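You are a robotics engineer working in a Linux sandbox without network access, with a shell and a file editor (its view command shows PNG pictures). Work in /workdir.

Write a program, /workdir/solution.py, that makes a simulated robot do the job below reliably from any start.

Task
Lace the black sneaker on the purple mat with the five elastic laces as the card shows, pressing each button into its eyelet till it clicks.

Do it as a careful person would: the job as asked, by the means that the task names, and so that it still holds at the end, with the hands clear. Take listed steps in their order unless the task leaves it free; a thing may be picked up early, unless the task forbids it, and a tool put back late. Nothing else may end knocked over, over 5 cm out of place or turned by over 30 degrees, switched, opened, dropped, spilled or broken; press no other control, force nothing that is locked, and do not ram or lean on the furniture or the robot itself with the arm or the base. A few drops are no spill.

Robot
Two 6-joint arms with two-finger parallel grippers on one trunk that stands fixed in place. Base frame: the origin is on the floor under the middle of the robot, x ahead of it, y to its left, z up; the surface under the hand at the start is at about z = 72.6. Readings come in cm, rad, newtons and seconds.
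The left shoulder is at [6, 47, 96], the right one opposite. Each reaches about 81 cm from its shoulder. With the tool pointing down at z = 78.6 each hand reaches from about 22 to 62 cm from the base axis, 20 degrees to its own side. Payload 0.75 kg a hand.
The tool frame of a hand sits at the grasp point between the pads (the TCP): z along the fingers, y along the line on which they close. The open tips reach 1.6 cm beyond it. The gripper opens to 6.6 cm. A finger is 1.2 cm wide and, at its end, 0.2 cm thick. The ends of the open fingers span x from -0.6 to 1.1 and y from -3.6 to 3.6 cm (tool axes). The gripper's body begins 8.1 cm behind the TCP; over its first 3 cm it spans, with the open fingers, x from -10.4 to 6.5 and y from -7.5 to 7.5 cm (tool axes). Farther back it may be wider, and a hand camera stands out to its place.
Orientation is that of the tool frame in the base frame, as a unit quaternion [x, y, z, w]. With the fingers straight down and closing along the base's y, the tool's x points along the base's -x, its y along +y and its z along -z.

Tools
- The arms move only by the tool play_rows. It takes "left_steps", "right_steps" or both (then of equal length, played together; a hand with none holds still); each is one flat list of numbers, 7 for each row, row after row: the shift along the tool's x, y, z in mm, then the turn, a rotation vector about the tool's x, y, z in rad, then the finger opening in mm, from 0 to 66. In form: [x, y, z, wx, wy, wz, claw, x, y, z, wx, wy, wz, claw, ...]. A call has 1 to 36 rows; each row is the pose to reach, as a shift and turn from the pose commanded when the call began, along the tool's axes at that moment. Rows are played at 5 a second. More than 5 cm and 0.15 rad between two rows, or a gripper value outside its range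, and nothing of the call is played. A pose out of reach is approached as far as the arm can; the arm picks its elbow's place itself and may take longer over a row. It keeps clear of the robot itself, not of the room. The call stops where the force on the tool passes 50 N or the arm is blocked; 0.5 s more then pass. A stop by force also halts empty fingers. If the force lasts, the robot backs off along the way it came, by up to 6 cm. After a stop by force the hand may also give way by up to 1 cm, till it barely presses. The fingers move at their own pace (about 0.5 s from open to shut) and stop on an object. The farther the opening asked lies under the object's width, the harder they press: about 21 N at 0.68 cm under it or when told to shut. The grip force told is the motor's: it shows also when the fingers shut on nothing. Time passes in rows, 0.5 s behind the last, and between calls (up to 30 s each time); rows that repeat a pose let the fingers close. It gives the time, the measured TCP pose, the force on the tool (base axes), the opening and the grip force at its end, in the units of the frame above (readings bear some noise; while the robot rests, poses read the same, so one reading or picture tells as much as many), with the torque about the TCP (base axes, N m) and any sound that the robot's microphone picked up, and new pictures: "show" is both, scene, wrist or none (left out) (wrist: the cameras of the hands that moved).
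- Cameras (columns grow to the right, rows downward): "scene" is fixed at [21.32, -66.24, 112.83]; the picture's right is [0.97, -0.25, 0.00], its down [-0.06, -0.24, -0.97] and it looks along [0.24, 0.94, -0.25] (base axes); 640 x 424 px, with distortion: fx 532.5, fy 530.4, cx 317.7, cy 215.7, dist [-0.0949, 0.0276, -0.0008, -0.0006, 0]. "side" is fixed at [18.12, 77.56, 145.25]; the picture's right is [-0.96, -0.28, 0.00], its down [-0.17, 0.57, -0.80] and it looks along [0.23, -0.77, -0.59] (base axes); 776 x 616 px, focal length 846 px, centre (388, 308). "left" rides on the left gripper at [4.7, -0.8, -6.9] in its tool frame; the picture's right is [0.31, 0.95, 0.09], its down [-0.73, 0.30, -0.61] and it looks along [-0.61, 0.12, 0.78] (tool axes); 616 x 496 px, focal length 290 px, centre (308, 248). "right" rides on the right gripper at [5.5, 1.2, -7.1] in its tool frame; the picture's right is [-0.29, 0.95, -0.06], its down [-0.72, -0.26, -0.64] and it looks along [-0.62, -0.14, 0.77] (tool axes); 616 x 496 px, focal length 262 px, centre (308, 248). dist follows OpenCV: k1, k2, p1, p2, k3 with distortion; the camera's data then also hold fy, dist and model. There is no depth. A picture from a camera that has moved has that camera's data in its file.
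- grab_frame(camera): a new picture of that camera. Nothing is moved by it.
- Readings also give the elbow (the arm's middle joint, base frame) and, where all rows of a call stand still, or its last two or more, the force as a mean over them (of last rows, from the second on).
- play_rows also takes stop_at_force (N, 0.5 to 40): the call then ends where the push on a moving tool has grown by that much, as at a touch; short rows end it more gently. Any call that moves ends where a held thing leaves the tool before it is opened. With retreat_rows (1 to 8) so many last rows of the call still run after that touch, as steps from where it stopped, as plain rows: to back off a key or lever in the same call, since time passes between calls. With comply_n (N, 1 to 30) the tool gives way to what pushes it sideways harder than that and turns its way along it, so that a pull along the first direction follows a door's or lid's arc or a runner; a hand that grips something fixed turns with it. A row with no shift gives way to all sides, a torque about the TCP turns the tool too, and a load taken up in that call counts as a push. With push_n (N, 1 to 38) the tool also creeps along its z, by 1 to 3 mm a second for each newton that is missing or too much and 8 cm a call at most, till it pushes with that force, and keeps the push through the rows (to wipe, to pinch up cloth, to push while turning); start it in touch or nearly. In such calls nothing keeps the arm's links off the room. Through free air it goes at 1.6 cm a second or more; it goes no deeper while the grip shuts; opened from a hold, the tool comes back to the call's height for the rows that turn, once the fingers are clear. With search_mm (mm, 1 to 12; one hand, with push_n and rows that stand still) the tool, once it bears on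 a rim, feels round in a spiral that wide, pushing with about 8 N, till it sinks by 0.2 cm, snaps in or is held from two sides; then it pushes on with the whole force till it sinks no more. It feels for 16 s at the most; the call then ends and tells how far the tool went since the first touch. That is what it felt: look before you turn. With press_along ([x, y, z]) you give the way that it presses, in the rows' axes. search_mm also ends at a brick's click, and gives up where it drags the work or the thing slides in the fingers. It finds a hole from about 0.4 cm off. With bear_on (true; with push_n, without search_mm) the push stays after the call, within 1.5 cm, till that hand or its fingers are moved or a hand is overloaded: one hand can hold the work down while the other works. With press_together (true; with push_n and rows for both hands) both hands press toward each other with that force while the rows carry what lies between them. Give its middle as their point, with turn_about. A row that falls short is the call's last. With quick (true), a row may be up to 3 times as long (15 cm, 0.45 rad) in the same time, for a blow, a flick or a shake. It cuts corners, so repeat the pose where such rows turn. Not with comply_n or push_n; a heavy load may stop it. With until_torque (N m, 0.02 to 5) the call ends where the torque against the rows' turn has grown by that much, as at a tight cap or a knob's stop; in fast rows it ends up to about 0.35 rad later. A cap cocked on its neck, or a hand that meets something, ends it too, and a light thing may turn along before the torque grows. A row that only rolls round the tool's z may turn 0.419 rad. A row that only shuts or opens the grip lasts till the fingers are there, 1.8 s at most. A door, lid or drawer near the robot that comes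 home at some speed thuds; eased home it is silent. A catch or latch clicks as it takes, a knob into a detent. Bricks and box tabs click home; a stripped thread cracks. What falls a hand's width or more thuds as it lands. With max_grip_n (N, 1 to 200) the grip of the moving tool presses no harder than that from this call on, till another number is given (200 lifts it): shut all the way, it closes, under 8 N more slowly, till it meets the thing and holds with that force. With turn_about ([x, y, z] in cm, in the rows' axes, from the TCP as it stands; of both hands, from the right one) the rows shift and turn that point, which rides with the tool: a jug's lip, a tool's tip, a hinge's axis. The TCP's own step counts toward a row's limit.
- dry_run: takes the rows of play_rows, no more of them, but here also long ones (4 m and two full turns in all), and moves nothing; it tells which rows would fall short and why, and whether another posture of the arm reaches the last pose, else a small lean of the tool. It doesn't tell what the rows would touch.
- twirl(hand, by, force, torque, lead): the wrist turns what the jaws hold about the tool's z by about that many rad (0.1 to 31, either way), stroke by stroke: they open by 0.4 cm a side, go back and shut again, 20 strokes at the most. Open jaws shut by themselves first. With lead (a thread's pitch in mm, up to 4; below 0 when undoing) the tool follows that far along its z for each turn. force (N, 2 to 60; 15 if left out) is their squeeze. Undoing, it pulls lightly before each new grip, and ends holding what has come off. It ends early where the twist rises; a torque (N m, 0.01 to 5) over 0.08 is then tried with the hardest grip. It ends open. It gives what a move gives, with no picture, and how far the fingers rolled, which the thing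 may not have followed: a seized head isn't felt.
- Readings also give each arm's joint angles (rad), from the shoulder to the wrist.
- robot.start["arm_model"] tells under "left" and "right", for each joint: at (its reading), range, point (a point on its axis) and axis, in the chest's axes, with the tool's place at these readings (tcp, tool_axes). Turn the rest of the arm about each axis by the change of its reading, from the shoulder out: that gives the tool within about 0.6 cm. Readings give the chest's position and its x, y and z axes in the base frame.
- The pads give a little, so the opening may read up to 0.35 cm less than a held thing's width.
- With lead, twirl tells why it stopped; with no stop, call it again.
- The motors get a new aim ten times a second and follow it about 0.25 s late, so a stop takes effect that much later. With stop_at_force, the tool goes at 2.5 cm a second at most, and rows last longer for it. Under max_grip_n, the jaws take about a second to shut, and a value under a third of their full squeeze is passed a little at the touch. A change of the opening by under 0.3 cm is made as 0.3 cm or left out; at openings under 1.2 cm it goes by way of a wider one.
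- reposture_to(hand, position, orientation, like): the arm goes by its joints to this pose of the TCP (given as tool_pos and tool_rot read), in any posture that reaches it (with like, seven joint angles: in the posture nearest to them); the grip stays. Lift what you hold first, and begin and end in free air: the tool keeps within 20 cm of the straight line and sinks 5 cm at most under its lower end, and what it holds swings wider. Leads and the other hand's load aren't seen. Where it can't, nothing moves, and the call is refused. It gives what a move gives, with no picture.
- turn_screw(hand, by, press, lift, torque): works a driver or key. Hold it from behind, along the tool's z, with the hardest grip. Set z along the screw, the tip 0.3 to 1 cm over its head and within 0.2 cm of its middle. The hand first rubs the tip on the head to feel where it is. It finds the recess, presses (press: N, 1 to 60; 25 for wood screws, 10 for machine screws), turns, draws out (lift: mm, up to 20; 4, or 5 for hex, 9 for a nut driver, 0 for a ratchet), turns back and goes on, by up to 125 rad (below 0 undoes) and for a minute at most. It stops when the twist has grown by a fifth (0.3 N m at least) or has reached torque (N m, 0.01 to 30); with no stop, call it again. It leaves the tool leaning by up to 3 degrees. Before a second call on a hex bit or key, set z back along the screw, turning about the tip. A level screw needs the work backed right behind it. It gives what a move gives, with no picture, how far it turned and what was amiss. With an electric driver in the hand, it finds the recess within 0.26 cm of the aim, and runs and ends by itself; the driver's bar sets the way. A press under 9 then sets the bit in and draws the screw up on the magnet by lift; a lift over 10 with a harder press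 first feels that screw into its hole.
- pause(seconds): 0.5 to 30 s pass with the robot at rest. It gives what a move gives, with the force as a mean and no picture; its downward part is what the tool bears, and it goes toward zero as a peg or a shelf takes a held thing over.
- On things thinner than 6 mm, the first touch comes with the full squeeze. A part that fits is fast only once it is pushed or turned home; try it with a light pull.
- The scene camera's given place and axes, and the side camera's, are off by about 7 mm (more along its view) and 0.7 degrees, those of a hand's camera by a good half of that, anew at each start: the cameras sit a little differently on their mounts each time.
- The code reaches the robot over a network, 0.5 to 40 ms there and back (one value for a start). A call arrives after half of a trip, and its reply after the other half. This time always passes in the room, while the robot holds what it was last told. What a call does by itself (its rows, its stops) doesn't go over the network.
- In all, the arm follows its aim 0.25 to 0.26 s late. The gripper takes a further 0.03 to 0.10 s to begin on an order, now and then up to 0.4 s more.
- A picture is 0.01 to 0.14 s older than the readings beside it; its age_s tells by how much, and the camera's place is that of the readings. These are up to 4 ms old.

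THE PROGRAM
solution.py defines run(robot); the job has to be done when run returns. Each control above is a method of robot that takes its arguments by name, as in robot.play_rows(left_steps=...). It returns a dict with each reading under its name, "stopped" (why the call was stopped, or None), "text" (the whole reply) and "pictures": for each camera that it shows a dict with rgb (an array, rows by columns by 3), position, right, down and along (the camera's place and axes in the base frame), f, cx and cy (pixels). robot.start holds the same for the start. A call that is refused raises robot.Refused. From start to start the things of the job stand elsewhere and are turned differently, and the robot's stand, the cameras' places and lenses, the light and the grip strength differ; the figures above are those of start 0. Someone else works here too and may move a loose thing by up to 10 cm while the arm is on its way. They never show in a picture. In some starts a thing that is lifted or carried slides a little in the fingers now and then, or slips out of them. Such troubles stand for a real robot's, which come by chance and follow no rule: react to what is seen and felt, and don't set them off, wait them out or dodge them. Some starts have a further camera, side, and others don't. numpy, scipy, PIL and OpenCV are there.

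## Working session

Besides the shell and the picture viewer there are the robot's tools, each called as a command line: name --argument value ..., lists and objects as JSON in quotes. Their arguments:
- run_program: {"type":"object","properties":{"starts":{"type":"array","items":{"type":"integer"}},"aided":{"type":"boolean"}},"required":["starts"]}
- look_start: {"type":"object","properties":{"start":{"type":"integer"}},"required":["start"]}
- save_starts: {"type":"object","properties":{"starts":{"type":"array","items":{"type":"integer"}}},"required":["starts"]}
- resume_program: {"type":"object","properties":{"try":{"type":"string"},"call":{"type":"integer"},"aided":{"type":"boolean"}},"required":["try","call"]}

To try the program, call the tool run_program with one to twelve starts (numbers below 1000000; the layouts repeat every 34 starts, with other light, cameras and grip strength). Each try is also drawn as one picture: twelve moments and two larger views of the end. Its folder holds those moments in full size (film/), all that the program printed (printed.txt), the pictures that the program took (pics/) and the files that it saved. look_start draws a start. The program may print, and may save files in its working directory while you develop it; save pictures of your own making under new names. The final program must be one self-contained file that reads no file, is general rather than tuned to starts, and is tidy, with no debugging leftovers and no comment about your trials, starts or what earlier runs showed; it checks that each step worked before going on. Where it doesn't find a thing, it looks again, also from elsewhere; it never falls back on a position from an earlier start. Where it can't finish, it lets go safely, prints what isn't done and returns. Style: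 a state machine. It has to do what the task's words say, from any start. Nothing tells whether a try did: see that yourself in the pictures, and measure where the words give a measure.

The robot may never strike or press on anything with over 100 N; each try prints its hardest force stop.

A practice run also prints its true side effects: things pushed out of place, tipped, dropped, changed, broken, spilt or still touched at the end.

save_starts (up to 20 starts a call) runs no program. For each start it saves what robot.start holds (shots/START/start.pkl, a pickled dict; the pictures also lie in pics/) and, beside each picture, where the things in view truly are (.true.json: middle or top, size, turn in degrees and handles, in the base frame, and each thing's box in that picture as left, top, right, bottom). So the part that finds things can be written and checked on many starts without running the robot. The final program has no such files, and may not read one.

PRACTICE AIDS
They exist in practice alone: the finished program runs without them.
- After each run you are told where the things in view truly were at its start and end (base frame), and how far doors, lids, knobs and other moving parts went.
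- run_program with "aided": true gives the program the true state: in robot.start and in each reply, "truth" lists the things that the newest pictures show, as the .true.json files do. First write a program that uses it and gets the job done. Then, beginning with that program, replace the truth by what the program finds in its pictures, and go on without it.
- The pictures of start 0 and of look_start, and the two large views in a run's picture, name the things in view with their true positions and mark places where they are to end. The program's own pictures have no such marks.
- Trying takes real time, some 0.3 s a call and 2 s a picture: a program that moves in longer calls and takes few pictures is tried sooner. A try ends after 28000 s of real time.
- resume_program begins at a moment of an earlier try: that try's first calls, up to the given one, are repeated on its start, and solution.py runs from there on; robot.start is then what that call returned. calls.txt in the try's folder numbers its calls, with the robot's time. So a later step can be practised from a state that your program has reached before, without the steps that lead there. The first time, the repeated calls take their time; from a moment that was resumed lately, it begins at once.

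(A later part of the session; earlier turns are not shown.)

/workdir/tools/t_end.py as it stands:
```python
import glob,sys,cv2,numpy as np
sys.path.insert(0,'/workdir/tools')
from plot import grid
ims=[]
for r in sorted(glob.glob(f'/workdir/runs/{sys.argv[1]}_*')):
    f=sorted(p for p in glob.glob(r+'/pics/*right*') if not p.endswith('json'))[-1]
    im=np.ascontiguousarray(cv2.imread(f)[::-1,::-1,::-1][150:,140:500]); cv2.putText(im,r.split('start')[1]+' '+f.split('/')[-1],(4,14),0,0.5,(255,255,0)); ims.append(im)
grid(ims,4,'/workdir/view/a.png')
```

run_program --starts '[306,308,309,310,311,312,314,315,317,318,319,320]'

```text
start 306: the program ran to its end; ended at 676 s after 309 calls; force stops 0; side effects: none; picture: runs/043_start306/film.png
truly, at the start (base frame, cm): white elastic lace middle [51.5, 21.3, 74.7]; white lace button middle [51.2, 23.3, 74.5], turned -80.0 degrees; white lace button middle [51.9, 19.2, 74.5], turned -80.0 degrees; orange elastic lace middle [44.6, 20.1, 74.7]; orange lace button middle [44.2, 22.6, 74.5], turned -80.0 degrees; orange lace button middle [45.1, 17.6, 74.5], turned -80.0 degrees; orange elastic lace middle [55.0, 21.9, 74.7]; orange lace button middle [54.6, 24.4, 74.5], turned -80.0 degrees; orange lace button middle [55.4, 19.3, 74.5], turned -80.0 degrees; blue elastic lace middle [58.4, 22.4, 74.7]; blue lace button middle [58.0, 25.1, 74.5], turned -80.0 degrees; blue lace button middle [58.9, 19.8, 74.5], turned -80.0 degrees; blue elastic lace middle [48.1, 20.7, 74.7]; blue lace button middle [47.6, 23.4, 74.5], turned -80.0 degrees; blue lace button middle [48.5, 18.0, 74.5], turned -80.0 degrees; lasted sneaker middle [44.9, 2.5, 77.9], turned -178.0 degrees
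truly, at the end (base frame, cm): white elastic lace middle [39.7, 1.7, 80.1]; white lace button middle [39.6, 3.7, 80.1], turned -83.0 degrees; white lace button middle [39.8, -0.4, 80.1], turned 151.0 degrees; orange elastic lace middle [42.5, 1.9, 81.0]; orange lace button middle [43.4, 4.2, 81.2], turned -71.0 degrees; orange lace button middle [41.7, -0.5, 80.6], turned 32.0 degrees; orange elastic lace middle [42.4, 1.7, 81.2]; orange lace button middle [41.4, 4.0, 80.6], turned -79.0 degrees; orange lace button middle [43.5, -0.5, 81.2], turned -1.0 degrees; blue elastic lace middle [46.2, 1.9, 82.2]; blue lace button middle [45.2, 4.4, 81.7], turned -31.0 degrees; blue lace button middle [47.4, -0.6, 82.1], turned 58.0 degrees; blue elastic lace middle [46.3, 2.0, 82.0]; blue lace button middle [47.2, 4.6, 82.2], turned -40.0 degrees; blue lace button middle [45.4, -0.5, 81.7], turned 100.0 degrees; yellow duster middle [39.8, -23.3, 72.7], its own corners [[54.4, -34.3, 72.7], [51.0, -8.8, 72.7], [25.3, -12.3, 72.7], [28.9, -37.7, 72.7]], 99% lying open
All ten buttons have clicked; 10 of them are seen in their eyelets.

start 308: the program ran to its end; ended at 698 s after 336 calls; force stops 0; side effects: none; picture: runs/043_start308/film.png
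truly, at the start (base frame, cm): white elastic lace middle [46.5, 1.8, 74.5]; white lace button middle [46.8, 3.9, 74.3], turned -99.0 degrees; white lace button middle [46.1, -0.3, 74.3], turned -99.0 degrees; orange elastic lace middle [39.5, 2.9, 74.5]; orange lace button middle [39.9, 5.4, 74.3], turned -99.0 degrees; orange lace button middle [39.2, 0.4, 74.3], turned -99.0 degrees; orange elastic lace middle [49.9, 1.2, 74.5]; orange lace button middle [50.3, 3.8, 74.3], turned -99.0 degrees; orange lace button middle [49.5, -1.3, 74.3], turned -99.0 degrees; blue elastic lace middle [53.4, 0.7, 74.4]; blue lace button middle [53.8, 3.4, 74.3], turned -99.0 degrees; blue lace button middle [53.0, -2.0, 74.3], turned -99.0 degrees; blue elastic lace middle [43.0, 2.3, 74.4]; blue lace button middle [43.4, 5.0, 74.3], turned -99.0 degrees; blue lace button middle [42.6, -0.4, 74.3], turned -99.0 degrees; lasted sneaker middle [41.8, -15.8, 77.7], turned 177.0 degrees
truly, at the end (base frame, cm): white elastic lace middle [36.4, -15.9, 80.0]; white lace button middle [36.5, -13.9, 79.9], turned -119.0 degrees; white lace button middle [36.4, -18.0, 79.8], turned -74.0 degrees; orange elastic lace middle [39.3, -16.0, 80.8]; orange lace button middle [40.4, -13.7, 81.0], turned -115.0 degrees; orange lace button middle [38.4, -18.3, 80.5], turned -100.0 degrees; orange elastic lace middle [39.2, -16.1, 81.0]; orange lace button middle [38.4, -13.8, 80.4], turned -112.0 degrees; orange lace button middle [40.2, -18.5, 80.9], turned -95.0 degrees; blue elastic lace middle [43.0, -16.3, 82.0]; blue lace button middle [42.2, -13.7, 81.5], turned -77.0 degrees; blue lace button middle [44.0, -18.8, 81.9], turned -19.0 degrees; blue elastic lace middle [43.1, -16.1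, 81.8]; blue lace button middle [44.2, -13.6, 82.0], turned -77.0 degrees; blue lace button middle [42.0, -18.6, 81.5], turned -58.0 degrees; lasted sneaker middle [42.1, -16.1, 77.7], turned 178.0 degrees
press: the button has shifted in the fingers
All ten buttons have clicked; 10 of them are seen in their eyelets.

start 309: the program ran to its end; ended at 686 s after 335 calls; force stops 0; side effects: none; picture: runs/043_start309/film.png
truly, at the start (base frame, cm): white elastic lace middle [51.1, 1.4, 75.2]; white lace button middle [51.2, 3.5, 75.0], turned -92.0 degrees; white lace button middle [51.0, -0.7, 75.0], turned -92.0 degrees; orange elastic lace middle [44.1, 1.7, 75.2]; orange lace button middle [44.2, 4.2, 75.0], turned -92.0 degrees; orange lace button middle [44.0, -0.9, 75.0], turned -92.0 degrees; orange elastic lace middle [54.6, 1.3, 75.2]; orange lace button middle [54.7, 3.8, 75.0], turned -92.0 degrees; orange lace button middle [54.5, -1.3, 75.0], turned -92.0 degrees; blue elastic lace middle [58.1, 1.1, 75.1]; blue lace button middle [58.2, 3.8, 75.0], turned -92.0 degrees; blue lace button middle [58.0, -1.6, 75.0], turned -92.0 degrees; blue elastic lace middle [47.6, 1.6, 75.1]; blue lace button middle [47.7, 4.3, 75.0], turned -92.0 degrees; blue lace button middle [47.5, -1.2, 75.0], turned -92.0 degrees; lasted sneaker middle [40.4, -13.3, 78.4], turned 176.0 degrees
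truly, at the end (base frame, cm): white elastic lace middle [35.4, -13.5, 80.7]; white lace button middle [35.5, -11.5, 80.6], turned -83.0 degrees; white lace button middle [35.3, -15.5, 80.6], turned -18.0 degrees; orange elastic lace middle [38.3, -13.6, 81.5]; orange lace button middle [39.3, -11.3, 81.7], turned -85.0 degrees; orange lace button middle [37.3, -15.8, 81.2], turned -38.0 degrees; orange elastic lace middle [38.2, -13.7, 81.7]; orange lace button middle [37.4, -11.3, 81.1], turned -72.0 degrees; orange lace button middle [39.1, -16.1, 81.7], turned -5.0 degrees; blue elastic lace middle [42.0, -13.9, 82.7]; blue lace button middle [41.2, -11.3, 82.2], turned -64.0 degrees; blue lace button middle [42.9, -16.5, 82.7], turned 11.0 degrees; blue elastic lace middle [42.0, -13.8, 82.5]; blue lace button middle [43.2, -11.3, 82.6], turned -50.0 degrees; blue lace button middle [40.9, -16.2, 82.1], turned 41.0 degrees; lasted sneaker middle [41.0, -13.8, 78.4], turned 177.0 degrees
All ten buttons have clicked; 10 of them are seen in their eyelets.

start 310: the program ran to its end; ended at 711 s after 352 calls; force stops 0; side effects: none; picture: runs/043_start310/film.png
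truly, at the start (base frame, cm): white elastic lace middle [43.5, 18.2, 75.4]; white lace button middle [43.3, 20.3, 75.2], turned -84.0 degrees; white lace button middle [43.7, 16.1, 75.2], turned -84.0 degrees; orange elastic lace middle [36.5, 17.5, 75.4]; orange lace button middle [36.3, 20.1, 75.2], turned -84.0 degrees; orange lace button middle [36.8, 15.0, 75.2], turned -84.0 degrees; orange elastic lace middle [47.0, 18.6, 75.4]; orange lace button middle [46.7, 21.1, 75.2], turned -84.0 degrees; orange lace button middle [47.2, 16.0, 75.2], turned -84.0 degrees; blue elastic lace middle [50.4, 18.9, 75.4]; blue lace button middle [50.2, 21.6, 75.2], turned -84.0 degrees; blue lace button middle [50.7, 16.2, 75.2], turned -84.0 degrees; blue elastic lace middle [40.0, 17.9, 75.4]; blue lace button middle [39.7, 20.6, 75.2], turned -84.0 degrees; blue lace button middle [40.3, 15.2, 75.2], turned -84.0 degrees; lasted sneaker middle [42.4, 1.8, 78.7], turned -171.0 degrees
truly, at the end (base frame, cm): white elastic lace middle [37.2, 0.4, 81.0]; white lace button middle [36.8, 2.5, 80.8], turned -76.0 degrees; white lace button middle [37.6, -1.5, 80.9], turned 57.0 degrees; orange elastic lace middle [40.0, 1.0, 81.8]; orange lace button middle [40.5, 3.5, 82.0], turned -76.0 degrees; orange lace button middle [39.5, -1.4, 81.4], turned 64.0 degrees; orange elastic lace middle [39.9, 0.8, 82.0]; orange lace button middle [38.6, 3.0, 81.5], turned -76.0 degrees; orange lace button middle [41.3, -1.3, 82.0], turned 37.0 degrees; blue elastic lace middle [43.6, 1.4, 83.0]; blue lace button middle [42.3, 3.8, 82.5], turned -47.0 degrees; blue lace button middle [45.1, -0.9, 82.9], turned 70.0 degrees; blue elastic lace middle [43.7, 1.6, 82.8]; blue lace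 button middle [44.3, 4.3, 82.9], turned -34.0 degrees; blue lace button middle [43.1, -1.1, 82.5], turned 121.0 degrees; yellow duster middle [38.1, -24.0, 73.4], its own corners [[52.5, -35.3, 73.5], [49.6, -9.7, 73.5], [23.8, -12.7, 73.5], [26.9, -38.1, 73.5]], 99% lying open
press: the button has shifted in the fingers
All ten buttons have clicked; 10 of them are seen in their eyelets.

start 311: the program ran to its end; ended at 677 s after 306 calls; force stops 0; side effects: none; picture: runs/043_start311/film.png
truly, at the start (base frame, cm): white elastic lace middle [33.2, 16.0, 74.3]; white lace button middle [32.9, 18.1, 74.1], turned -83.0 degrees; white lace button middle [33.4, 14.0, 74.1], turned -83.0 degrees; orange elastic lace middle [26.2, 15.2, 74.3]; orange lace button middle [25.9, 17.7, 74.1], turned -83.0 degrees; orange lace button middle [26.5, 12.7, 74.1], turned -83.0 degrees; orange elastic lace middle [36.7, 16.5, 74.3]; orange lace button middle [36.4, 19.0, 74.1], turned -83.0 degrees; orange lace button middle [37.0, 13.9, 74.1], turned -83.0 degrees; blue elastic lace middle [40.1, 16.9, 74.2]; blue lace button middle [39.8, 19.6, 74.1], turned -83.0 degrees; blue lace button middle [40.5, 14.2, 74.1], turned -83.0 degrees; blue elastic lace middle [29.7, 15.6, 74.2]; blue lace button middle [29.4, 18.3, 74.1], turned -83.0 degrees; blue lace button middle [30.0, 12.9, 74.1], turned -83.0 degrees; lasted sneaker middle [44.4, -0.4, 77.5], turned -175.0 degrees
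truly, at the end (base frame, cm): white elastic lace middle [39.1, -1.2, 79.9]; white lace button middle [39.0, 0.8, 79.7], turned -75.0 degrees; white lace button middle [39.4, -3.3, 79.8], turned -29.0 degrees; orange elastic lace middle [42.0, -0.8, 80.6]; orange lace button middle [42.7, 1.6, 80.8], turned 28.0 degrees; orange lace button middle [41.3, -3.2, 80.2], turned 25.0 degrees; orange elastic lace middle [41.9, -1.0, 80.8]; orange lace button middle [40.8, 1.3, 80.3], turned 178.0 degrees; orange lace button middle [43.1, -3.2, 80.7], turned 15.0 degrees; blue elastic lace middle [45.7, -0.7, 81.8]; blue lace button middle [44.5, 1.8, 81.3], turned -60.0 degrees; blue lace button middle [46.9, -3.1, 81.7], turned 32.0 degrees; blue elastic lace middle [45.8, -0.5, 81.6]; blue lace button middle [46.5, 2.1, 81.8], turned 54.0 degrees; blue lace button middle [45.0, -3.1, 81.2], turned 115.0 degrees; lace block middle [33.3, 16.6, 73.0], turned -83.0 degrees
All ten buttons have clicked; 10 of them are seen in their eyelets.

start 312: the program ran to its end; ended at 730 s after 358 calls; force stops 0; side effects: none; picture: runs/043_start312/film.png
truly, at the start (base frame, cm): white elastic lace middle [42.7, 4.6, 74.3]; white lace button middle [42.6, 6.7, 74.0], turned -88.0 degrees; white lace button middle [42.8, 2.5, 74.0], turned -88.0 degrees; orange elastic lace middle [35.7, 4.4, 74.2]; orange lace button middle [35.6, 6.9, 74.0], turned -88.0 degrees; orange lace button middle [35.8, 1.8, 74.0], turned -88.0 degrees; orange elastic lace middle [46.2, 4.8, 74.2]; orange lace button middle [46.1, 7.3, 74.0], turned -88.0 degrees; orange lace button middle [46.3, 2.2, 74.0], turned -88.0 degrees; blue elastic lace middle [49.7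, 4.9, 74.2]; blue lace button middle [49.6, 7.6, 74.0], turned -88.0 degrees; blue lace button middle [49.8, 2.2, 74.0], turned -88.0 degrees; blue elastic lace middle [39.2, 4.5, 74.2]; blue lace button middle [39.1, 7.2, 74.0], turned -88.0 degrees; blue lace button middle [39.3, 1.8, 74.0], turned -88.0 degrees; lasted sneaker middle [43.1, -11.4, 77.5], turned -180.0 degrees
truly, at the end (base frame, cm): white elastic lace middle [37.9, -11.9, 79.8]; white lace button middle [37.9, -9.9, 79.6], turned 71.0 degrees; white lace button middle [38.0, -14.0, 79.7], turned -10.0 degrees; orange elastic lace middle [40.7, -11.8, 80.6]; orange lace button middle [41.7, -9.4, 80.8], turned -100.0 degrees; orange lace button middle [39.9, -14.1, 80.2], turned 1.0 degrees; orange elastic lace middle [40.6, -11.9, 80.7]; orange lace button middle [39.7, -9.6, 80.2], turned -82.0 degrees; orange lace button middle [41.7, -14.2, 80.7], turned -16.0 degrees; blue elastic lace middle [44.4, -11.9, 81.8]; blue lace button middle [43.5, -9.3, 81.3], turned -60.0 degrees; blue lace button middle [45.5, -14.4, 81.7], turned 23.0 degrees; blue elastic lace middle [44.5, -11.7, 81.6]; blue lace button middle [45.5, -9.2, 81.7], turned -46.0 degrees; blue lace button middle [43.6, -14.3, 81.2], turned 54.0 degrees; lasted sneaker middle [43.5, -11.8, 77.5], turned -179.0 degrees
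press: the eyelet is not where it was
press: the button has shifted in the fingers
All ten buttons have clicked; 10 of them are seen in their eyelets.

start 314: the program ran to its end; ended at 622 s after 288 calls; force stops 0; side effects: none; picture: runs/043_start314/film.png
truly, at the start (base frame, cm): white elastic lace middle [35.2, 12.4, 74.9]; white lace button middle [35.0, 14.5, 74.7], turned -85.0 degrees; white lace button middle [35.4, 10.3, 74.7], turned -85.0 degrees; orange elastic lace middle [28.2, 11.8, 74.9]; orange lace button middle [28.0, 14.3, 74.7], turned -85.0 degrees; orange lace button middle [28.4, 9.3, 74.7], turned -85.0 degrees; orange elastic lace middle [38.7, 12.7, 74.9]; orange lace button middle [38.4, 15.3, 74.7], turned -85.0 degrees; orange lace button middle [38.9, 10.2, 74.7], turned -85.0 degrees; blue elastic lace middle [42.1, 13.0, 74.9]; blue lace button middle [41.9, 15.7, 74.7], turned -85.0 degrees; blue lace button middle [42.4, 10.3, 74.7], turned -85.0 degrees; blue elastic lace middle [31.7, 12.1, 74.9]; blue lace button middle [31.4, 14.8, 74.7], turned -85.0 degrees; blue lace button middle [31.9, 9.4, 74.7], turned -85.0 degrees; lace block middle [35.2, 12.4, 73.7], turned -85.0 degrees
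truly, at the end (base frame, cm): white elastic lace middle [36.7, -4.7, 80.4]; white lace button middle [36.9, -2.7, 80.3], turned -83.0 degrees; white lace button middle [36.5, -6.7, 80.3], turned -2.0 degrees; orange elastic lace middle [39.6, -4.8, 81.3]; orange lace button middle [40.7, -2.6, 81.4], turned 7.0 degrees; orange lace button middle [38.5, -7.1, 80.9], turned -12.0 degrees; orange elastic lace middle [39.5, -5.0, 81.4]; orange lace button middle [38.8, -2.6, 80.9], turned -94.0 degrees; orange lace button middle [40.2, -7.4, 81.4], turned -3.0 degrees; blue elastic lace middle [43.2, -5.4, 82.4]; blue lace button middle [42.6, -2.7, 82.0], turned -57.0 degrees; blue lace button middle [44.0, -7.9, 82.3], turned -4.0 degrees; blue elastic lace middle [43.3, -5.3, 82.3]; blue lace button middle [44.6, -2.8, 82.4], turned -69.0 degrees; blue lace button middle [42.1, -7.7, 81.9], turned 121.0 degrees; yellow duster middle [33.9, -29.1, 72.9], its own corners [[46.5, -42.4, 73.0], [47.3, -16.6, 72.9], [21.4, -15.8, 72.9], [20.7, -41.5, 72.9]], 99% lying open
All ten buttons have clicked; 10 of them are seen in their eyelets.

start 315: the program ran to its end; ended at 783 s after 376 calls; force stops 0; side effects: none; picture: runs/043_start315/film.png
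truly, at the start (base frame, cm): white elastic lace middle [41.6, 13.3, 74.2]; white lace button middle [41.2, 15.4, 74.0], turned -80.0 degrees; white lace button middle [42.0, 11.2, 74.0], turned -80.0 degrees; orange elastic lace middle [34.7, 12.0, 74.2]; orange lace button middle [34.2, 14.6, 74.0], turned -80.0 degrees; orange lace button middle [35.2, 9.5, 74.0], turned -80.0 degrees; orange elastic lace middle [45.0, 14.0, 74.2]; orange lace button middle [44.6, 16.5, 74.0], turned -80.0 degrees; orange lace button middle [45.5, 11.4, 74.0], turned -80.0 degrees; blue elastic lace middle [48.5, 14.6, 74.2]; blue lace button middle [48.0, 17.3, 74.0], turned -80.0 degrees; blue lace button middle [49.0, 11.9, 74.0], turned -80.0 degrees; blue elastic lace middle [38.2, 12.7, 74.2]; blue lace button middle [37.7, 15.3, 74.0], turned -80.0 degrees; blue lace button middle [38.6, 10.0, 74.0], turned -80.0 degrees; lasted sneaker middle [42.7, -3.8, 77.4], turned -180.0 degrees
truly, at the end (base frame, cm): white elastic lace middle [37.8, -4.1, 79.8]; white lace button middle [37.8, -2.1, 79.6], turned -50.0 degrees; white lace button middle [37.9, -6.2, 79.6], turned 143.0 degrees; orange elastic lace middle [40.7, -4.0, 80.6]; orange lace button middle [41.6, -1.7, 80.7], turned -77.0 degrees; orange lace button middle [39.8, -6.4, 80.2], turned -50.0 degrees; orange elastic lace middle [40.6, -4.2, 80.7]; orange lace button middle [39.7, -1.8, 80.1], turned -75.0 degrees; orange lace button middle [41.6, -6.5, 80.7], turned 42.0 degrees; blue elastic lace middle [44.4, -4.2, 81.7]; blue lace button middle [43.5, -1.6, 81.3], turned -56.0 degrees; blue lace button middle [45.4, -6.7, 81.6], turned 52.0 degrees; blue elastic lace middle [44.5, -4.0, 81.6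]; blue lace button middle [45.4, -1.4, 81.7], turned -42.0 degrees; blue lace button middle [43.5, -6.5, 81.2], turned 94.0 degrees; yellow duster middle [38.2, -27.9, 72.2], its own corners [[51.7, -40.2, 72.2], [50.7, -14.5, 72.2], [24.8, -15.6, 72.2], [25.9, -41.2, 72.2]], 99% lying open
stamp: the button does not click
All ten buttons have clicked; 10 of them are seen in their eyelets.

start 317: the program ran to its end; ended at 634 s after 312 calls; force stops 0; side effects: none; picture: runs/043_start317/film.png
truly, at the start (base frame, cm): white elastic lace middle [52.6, 13.4, 74.9]; white lace button middle [52.8, 15.5, 74.7], turned -94.0 degrees; white lace button middle [52.5, 11.3, 74.7], turned -94.0 degrees; orange elastic lace middle [45.6, 13.9, 74.9]; orange lace button middle [45.8, 16.5, 74.7], turned -94.0 degrees; orange lace button middle [45.4, 11.4, 74.7], turned -94.0 degrees; orange elastic lace middle [56.1, 13.1, 74.9]; orange lace button middle [56.3, 15.7, 74.7], turned -94.0 degrees; orange lace button middle [55.9, 10.6, 74.7], turned -94.0 degrees; blue elastic lace middle [59.6, 12.8, 74.9]; blue lace button middle [59.8, 15.5, 74.7], turned -94.0 degrees; blue lace button middle [59.4, 10.1, 74.7], turned -94.0 degrees; blue elastic lace middle [49.1, 13.7, 74.9]; blue lace button middle [49.3, 16.4, 74.7], turned -94.0 degrees; blue lace button middle [48.9, 11.0, 74.7], turned -94.0 degrees; lasted sneaker middle [39.9, -4.9, 78.2], turned 178.0 degrees
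truly, at the end (base frame, cm): white elastic lace middle [34.4, -5.0, 80.3]; white lace button middle [34.6, -3.0, 80.3], turned -81.0 degrees; white lace button middle [34.4, -7.0, 80.3], turned 5.0 degrees; orange elastic lace middle [37.3, -5.0, 81.2]; orange lace button middle [38.4, -2.7, 81.4], turned -90.0 degrees; orange lace button middle [36.4, -7.3, 80.8], turned 15.0 degrees; orange elastic lace middle [37.2, -5.2, 81.4]; orange lace button middle [36.4, -2.8, 80.8], turned -83.0 degrees; orange lace button middle [38.1, -7.5, 81.4], turned -12.0 degrees; blue elastic lace middle [41.0, -5.3, 82.4]; blue lace button middle [40.2, -2.7, 82.0], turned -45.0 degrees; blue lace button middle [42.0, -7.8, 82.3], turned 43.0 degrees; blue elastic lace middle [41.1, -5.2, 82.3]; blue lace button middle [42.2, -2.7, 82.4], turned -54.0 degrees; blue lace button middle [40.0, -7.7, 81.9], turned 71.0 degrees; yellow duster middle [36.0, -27.9, 72.9], its own corners [[48.8, -40.9, 72.9], [49.1, -15.2, 72.9], [23.2, -14.9, 72.9], [23.0, -40.6, 72.9]], 99% lying open
All ten buttons have clicked; 10 of them are seen in their eyelets.

start 318: the program ran to its end; ended at 721 s after 331 calls; force stops 0; side effects: none; picture: runs/043_start318/film.png
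truly, at the start (base frame, cm): white elastic lace middle [33.7, 18.8, 74.9]; white lace button middle [33.0, 20.8, 74.7], turned -72.0 degrees; white lace button middle [34.3, 16.8, 74.7], turned -72.0 degrees; orange elastic lace middle [27.0, 16.6, 74.9]; orange lace button middle [26.2, 19.0, 74.7], turned -72.0 degrees; orange lace button middle [27.8, 14.2, 74.7], turned -72.0 degrees; orange elastic lace middle [37.0, 19.9, 74.9]; orange lace button middle [36.2, 22.3, 74.7], turned -72.0 degrees; orange lace button middle [37.8, 17.5, 74.7], turned -72.0 degrees; blue elastic lace middle [40.3, 21.0, 74.9]; blue lace button middle [39.5, 23.6, 74.7], turned -72.0 degrees; blue lace button middle [41.2, 18.4, 74.7], turned -72.0 degrees; blue elastic lace middle [30.3, 17.7, 74.9]; blue lace button middle [29.5, 20.3, 74.7], turned -72.0 degrees; blue lace button middle [31.2, 15.1, 74.7], turned -72.0 degrees; lasted sneaker middle [39.8, 3.4, 78.2], turned -165.0 degrees
truly, at the end (base frame, cm): white elastic lace middle [35.0, 1.2, 80.4]; white lace button middle [34.4, 3.1, 80.4], turned -65.0 degrees; white lace button middle [35.7, -0.7, 80.3], turned 26.0 degrees; orange elastic lace middle [37.7, 2.1, 81.3]; orange lace button middle [37.9, 4.6, 81.5], turned 49.0 degrees; orange lace button middle [37.5, -0.4, 80.9], turned 28.0 degrees; orange elastic lace middle [37.6, 1.9, 81.4]; orange lace button middle [36.1, 3.9, 80.8], turned -48.0 degrees; orange lace button middle [39.3, 0.0, 81.4], turned 26.0 degrees; blue elastic lace middle [41.3, 3.0, 82.4]; blue lace button middle [39.7, 5.2, 82.0], turned -56.0 degrees; blue lace button middle [43.0, 0.9, 82.4], turned 33.0 degrees; blue elastic lace middle [41.3, 3.2, 82.3]; blue lace button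 middle [41.5, 5.9, 82.4], turned 179.0 degrees; blue lace button middle [41.1, 0.5, 81.9], turned 88.0 degrees; lace block middle [33.8, 19.2, 73.6], turned -72.0 degrees
All ten buttons have clicked; 10 of them are seen in their eyelets.

start 319: the program ran to its end; ended at 626 s after 317 calls; force stops 0; side effects: none; picture: runs/043_start319/film.png
truly, at the start (base frame, cm): white elastic lace middle [44.3, 7.8, 74.5]; white lace button middle [44.5, 9.9, 74.2], turned -94.0 degrees; white lace button middle [44.2, 5.7, 74.2], turned -94.0 degrees; orange elastic lace middle [37.3, 8.3, 74.4]; orange lace button middle [37.5, 10.8, 74.2], turned -94.0 degrees; orange lace button middle [37.2, 5.7, 74.2], turned -94.0 degrees; orange elastic lace middle [47.8, 7.6, 74.4]; orange lace button middle [48.0, 10.1, 74.2], turned -94.0 degrees; orange lace button middle [47.6, 5.0, 74.2], turned -94.0 degrees; blue elastic lace middle [51.3, 7.3, 74.4]; blue lace button middle [51.5, 10.0, 74.2], turned -94.0 degrees; blue lace button middle [51.1, 4.6, 74.2], turned -94.0 degrees; blue elastic lace middle [40.8, 8.0, 74.4]; blue lace button middle [41.0, 10.8, 74.2], turned -94.0 degrees; blue lace button middle [40.6, 5.3, 74.2], turned -94.0 degrees; lace block middle [44.3, 7.8, 73.2], turned -94.0 degrees
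truly, at the end (base frame, cm): white elastic lace middle [40.3, -10.7, 80.0]; white lace button middle [40.6, -8.7, 79.9], turned -116.0 degrees; white lace button middle [40.1, -12.7, 79.8], turned 39.0 degrees; orange elastic lace middle [43.2, -10.9, 80.8]; orange lace button middle [44.4, -8.7, 81.1], turned -120.0 degrees; orange lace button middle [42.0, -13.1, 80.4], turned 6.0 degrees; orange elastic lace middle [43.0, -11.1, 81.0]; orange lace button middle [42.4, -8.7, 80.4], turned -108.0 degrees; orange lace button middle [43.8, -13.5, 80.9], turned 7.0 degrees; blue elastic lace middle [46.8, -11.6, 82.0]; blue lace button middle [46.2, -8.9, 81.6], turned -78.0 degrees; blue lace button middle [47.5, -14.2, 81.9], turned 45.0 degrees; blue elastic lace middle [46.9, -11.4, 81.8]; blue lace button middle [48.2, -9.0, 82.0], turned -83.0 degrees; blue lace button middle [45.6, -13.8, 81.4], turned 79.0 degrees; yellow duster middle [33.3, -33.6, 72.5], its own corners [[45.0, -47.7, 72.5], [47.5, -22.1, 72.5], [21.7, -19.6, 72.5], [19.4, -45.1, 72.5]], 99% lying open
All ten buttons have clicked; 10 of them are seen in their eyelets.

start 320: the program ran to its end; ended at 662 s after 325 calls; force stops 0; side effects: none; picture: runs/043_start320/film.png
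truly, at the start (base frame, cm): white elastic lace middle [38.7, 15.8, 75.8]; white lace button middle [38.1, 17.9, 75.6], turned -75.0 degrees; white lace button middle [39.2, 13.8, 75.6], turned -75.0 degrees; orange elastic lace middle [31.9, 14.0, 75.8]; orange lace button middle [31.2, 16.5, 75.6], turned -75.0 degrees; orange lace button middle [32.5, 11.6, 75.6], turned -75.0 degrees; orange elastic lace middle [42.0, 16.7, 75.8]; orange lace button middle [41.4, 19.2, 75.6], turned -75.0 degrees; orange lace button middle [42.7, 14.3, 75.6], turned -75.0 degrees; blue elastic lace middle [45.4, 17.6, 75.8]; blue lace button middle [44.7, 20.2, 75.6], turned -75.0 degrees; blue lace button middle [46.1, 15.0, 75.6], turned -75.0 degrees; blue elastic lace middle [35.3, 14.9, 75.8]; blue lace button middle [34.6, 17.6, 75.6], turned -75.0 degrees; blue lace button middle [36.0, 12.3, 75.6], turned -75.0 degrees; lasted sneaker middle [46.6, 0.1, 79.1], turned -170.0 degrees
truly, at the end (base frame, cm): white elastic lace middle [41.6, -1.4, 81.3]; white lace button middle [41.3, 0.6, 81.2], turned -65.0 degrees; white lace button middle [42.0, -3.4, 81.2], turned 36.0 degrees; orange elastic lace middle [44.4, -0.8, 82.2]; orange lace button middle [44.9, 1.6, 82.4], turned -67.0 degrees; orange lace button middle [44.0, -3.3, 81.7], turned 34.0 degrees; orange elastic lace middle [44.3, -1.0, 82.3]; orange lace button middle [43.1, 1.1, 81.7], turned -67.0 degrees; orange lace button middle [45.8, -3.1, 82.3], turned 25.0 degrees; blue elastic lace middle [48.1, -0.4, 83.3]; blue lace button middle [46.8, 2.0, 82.9], turned -52.0 degrees; blue lace button middle [49.6, -2.6, 83.2], turned 36.0 degrees; blue elastic lace middle [48.2, -0.2, 83.2]; blue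 lace button middle [48.7, 2.5, 83.3], turned -36.0 degrees; blue lace button middle [47.6, -2.9, 82.8], turned 56.0 degrees; lace block middle [38.4, 16.5, 74.5], turned -77.0 degrees
All ten buttons have clicked; 10 of them are seen in their eyelets.
```

```bash
cd /workdir && grep -A12 SETBACK runs/042_start282/debug.txt | cut -c1-130
```

```text
[167 t=364.4] SETBACK the button has shifted in the fingers
[167 t=364.4] STATE recover
[171 t=369.7] STATE take_over
[173 t=377.9] identify right 4 [ 0.01  0.04 -0.06 -0.01 -0.    0.  ] [0, 1, 2, 6] [] 2.052 1.837
[173 t=377.9] STATE turn_in
[174 t=380.4] follow right [-0.45  0.11  0.01  0.01  0.01  0.01] [0, 1, 2, 3, 5, 6, 7, 9] [] 3.179 5.808
[175 t=382.7] follow right [-0.46  0.02 -0.27  0.   -0.    0.01] [0, 1, 2, 3, 4, 5, 6, 7, 9] [] 4.093 6.412
[176 t=385.2]   held right 0.99 [ 0.34 -0.03  1.3 ] 32.533 [ 1.   -0.03  2.33] 0.678
[176 t=385.2] follow right [-0.39 -0.14 -0.31 -0.    0.02  0.01] [1, 2, 3, 4, 5, 6, 7, 9] [] 3.514 6.944
[177 t=387.9] follow right [-0.3  -0.26 -0.31 -0.01  0.01  0.  ] [2, 3, 4, 5, 7, 8, 9] [1] 2.655 6.37
[178 t=390.4] follow right [-0.14 -0.33 -0.21 -0.01  0.01  0.  ] [2, 3, 4, 5, 6, 7, 8] [] 2.181 6.051
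[179 t=392.6]   held right 0.99 [ 0.34 -0.03  1.3 ] 32.533 [ 1.   -0.03  2.33] 0.648
[179 t=392.6] follow right [-0.01 -0.35 -0.18 -0.    0.   -0.  ] [0, 1, 2, 3, 7, 9] [] 2.048 5.865
```

```bash
cd /workdir && python3 tools/t_end.py 043 && cmp solution.py runs/043_start306/solution.py && echo same
```

```text
same
```

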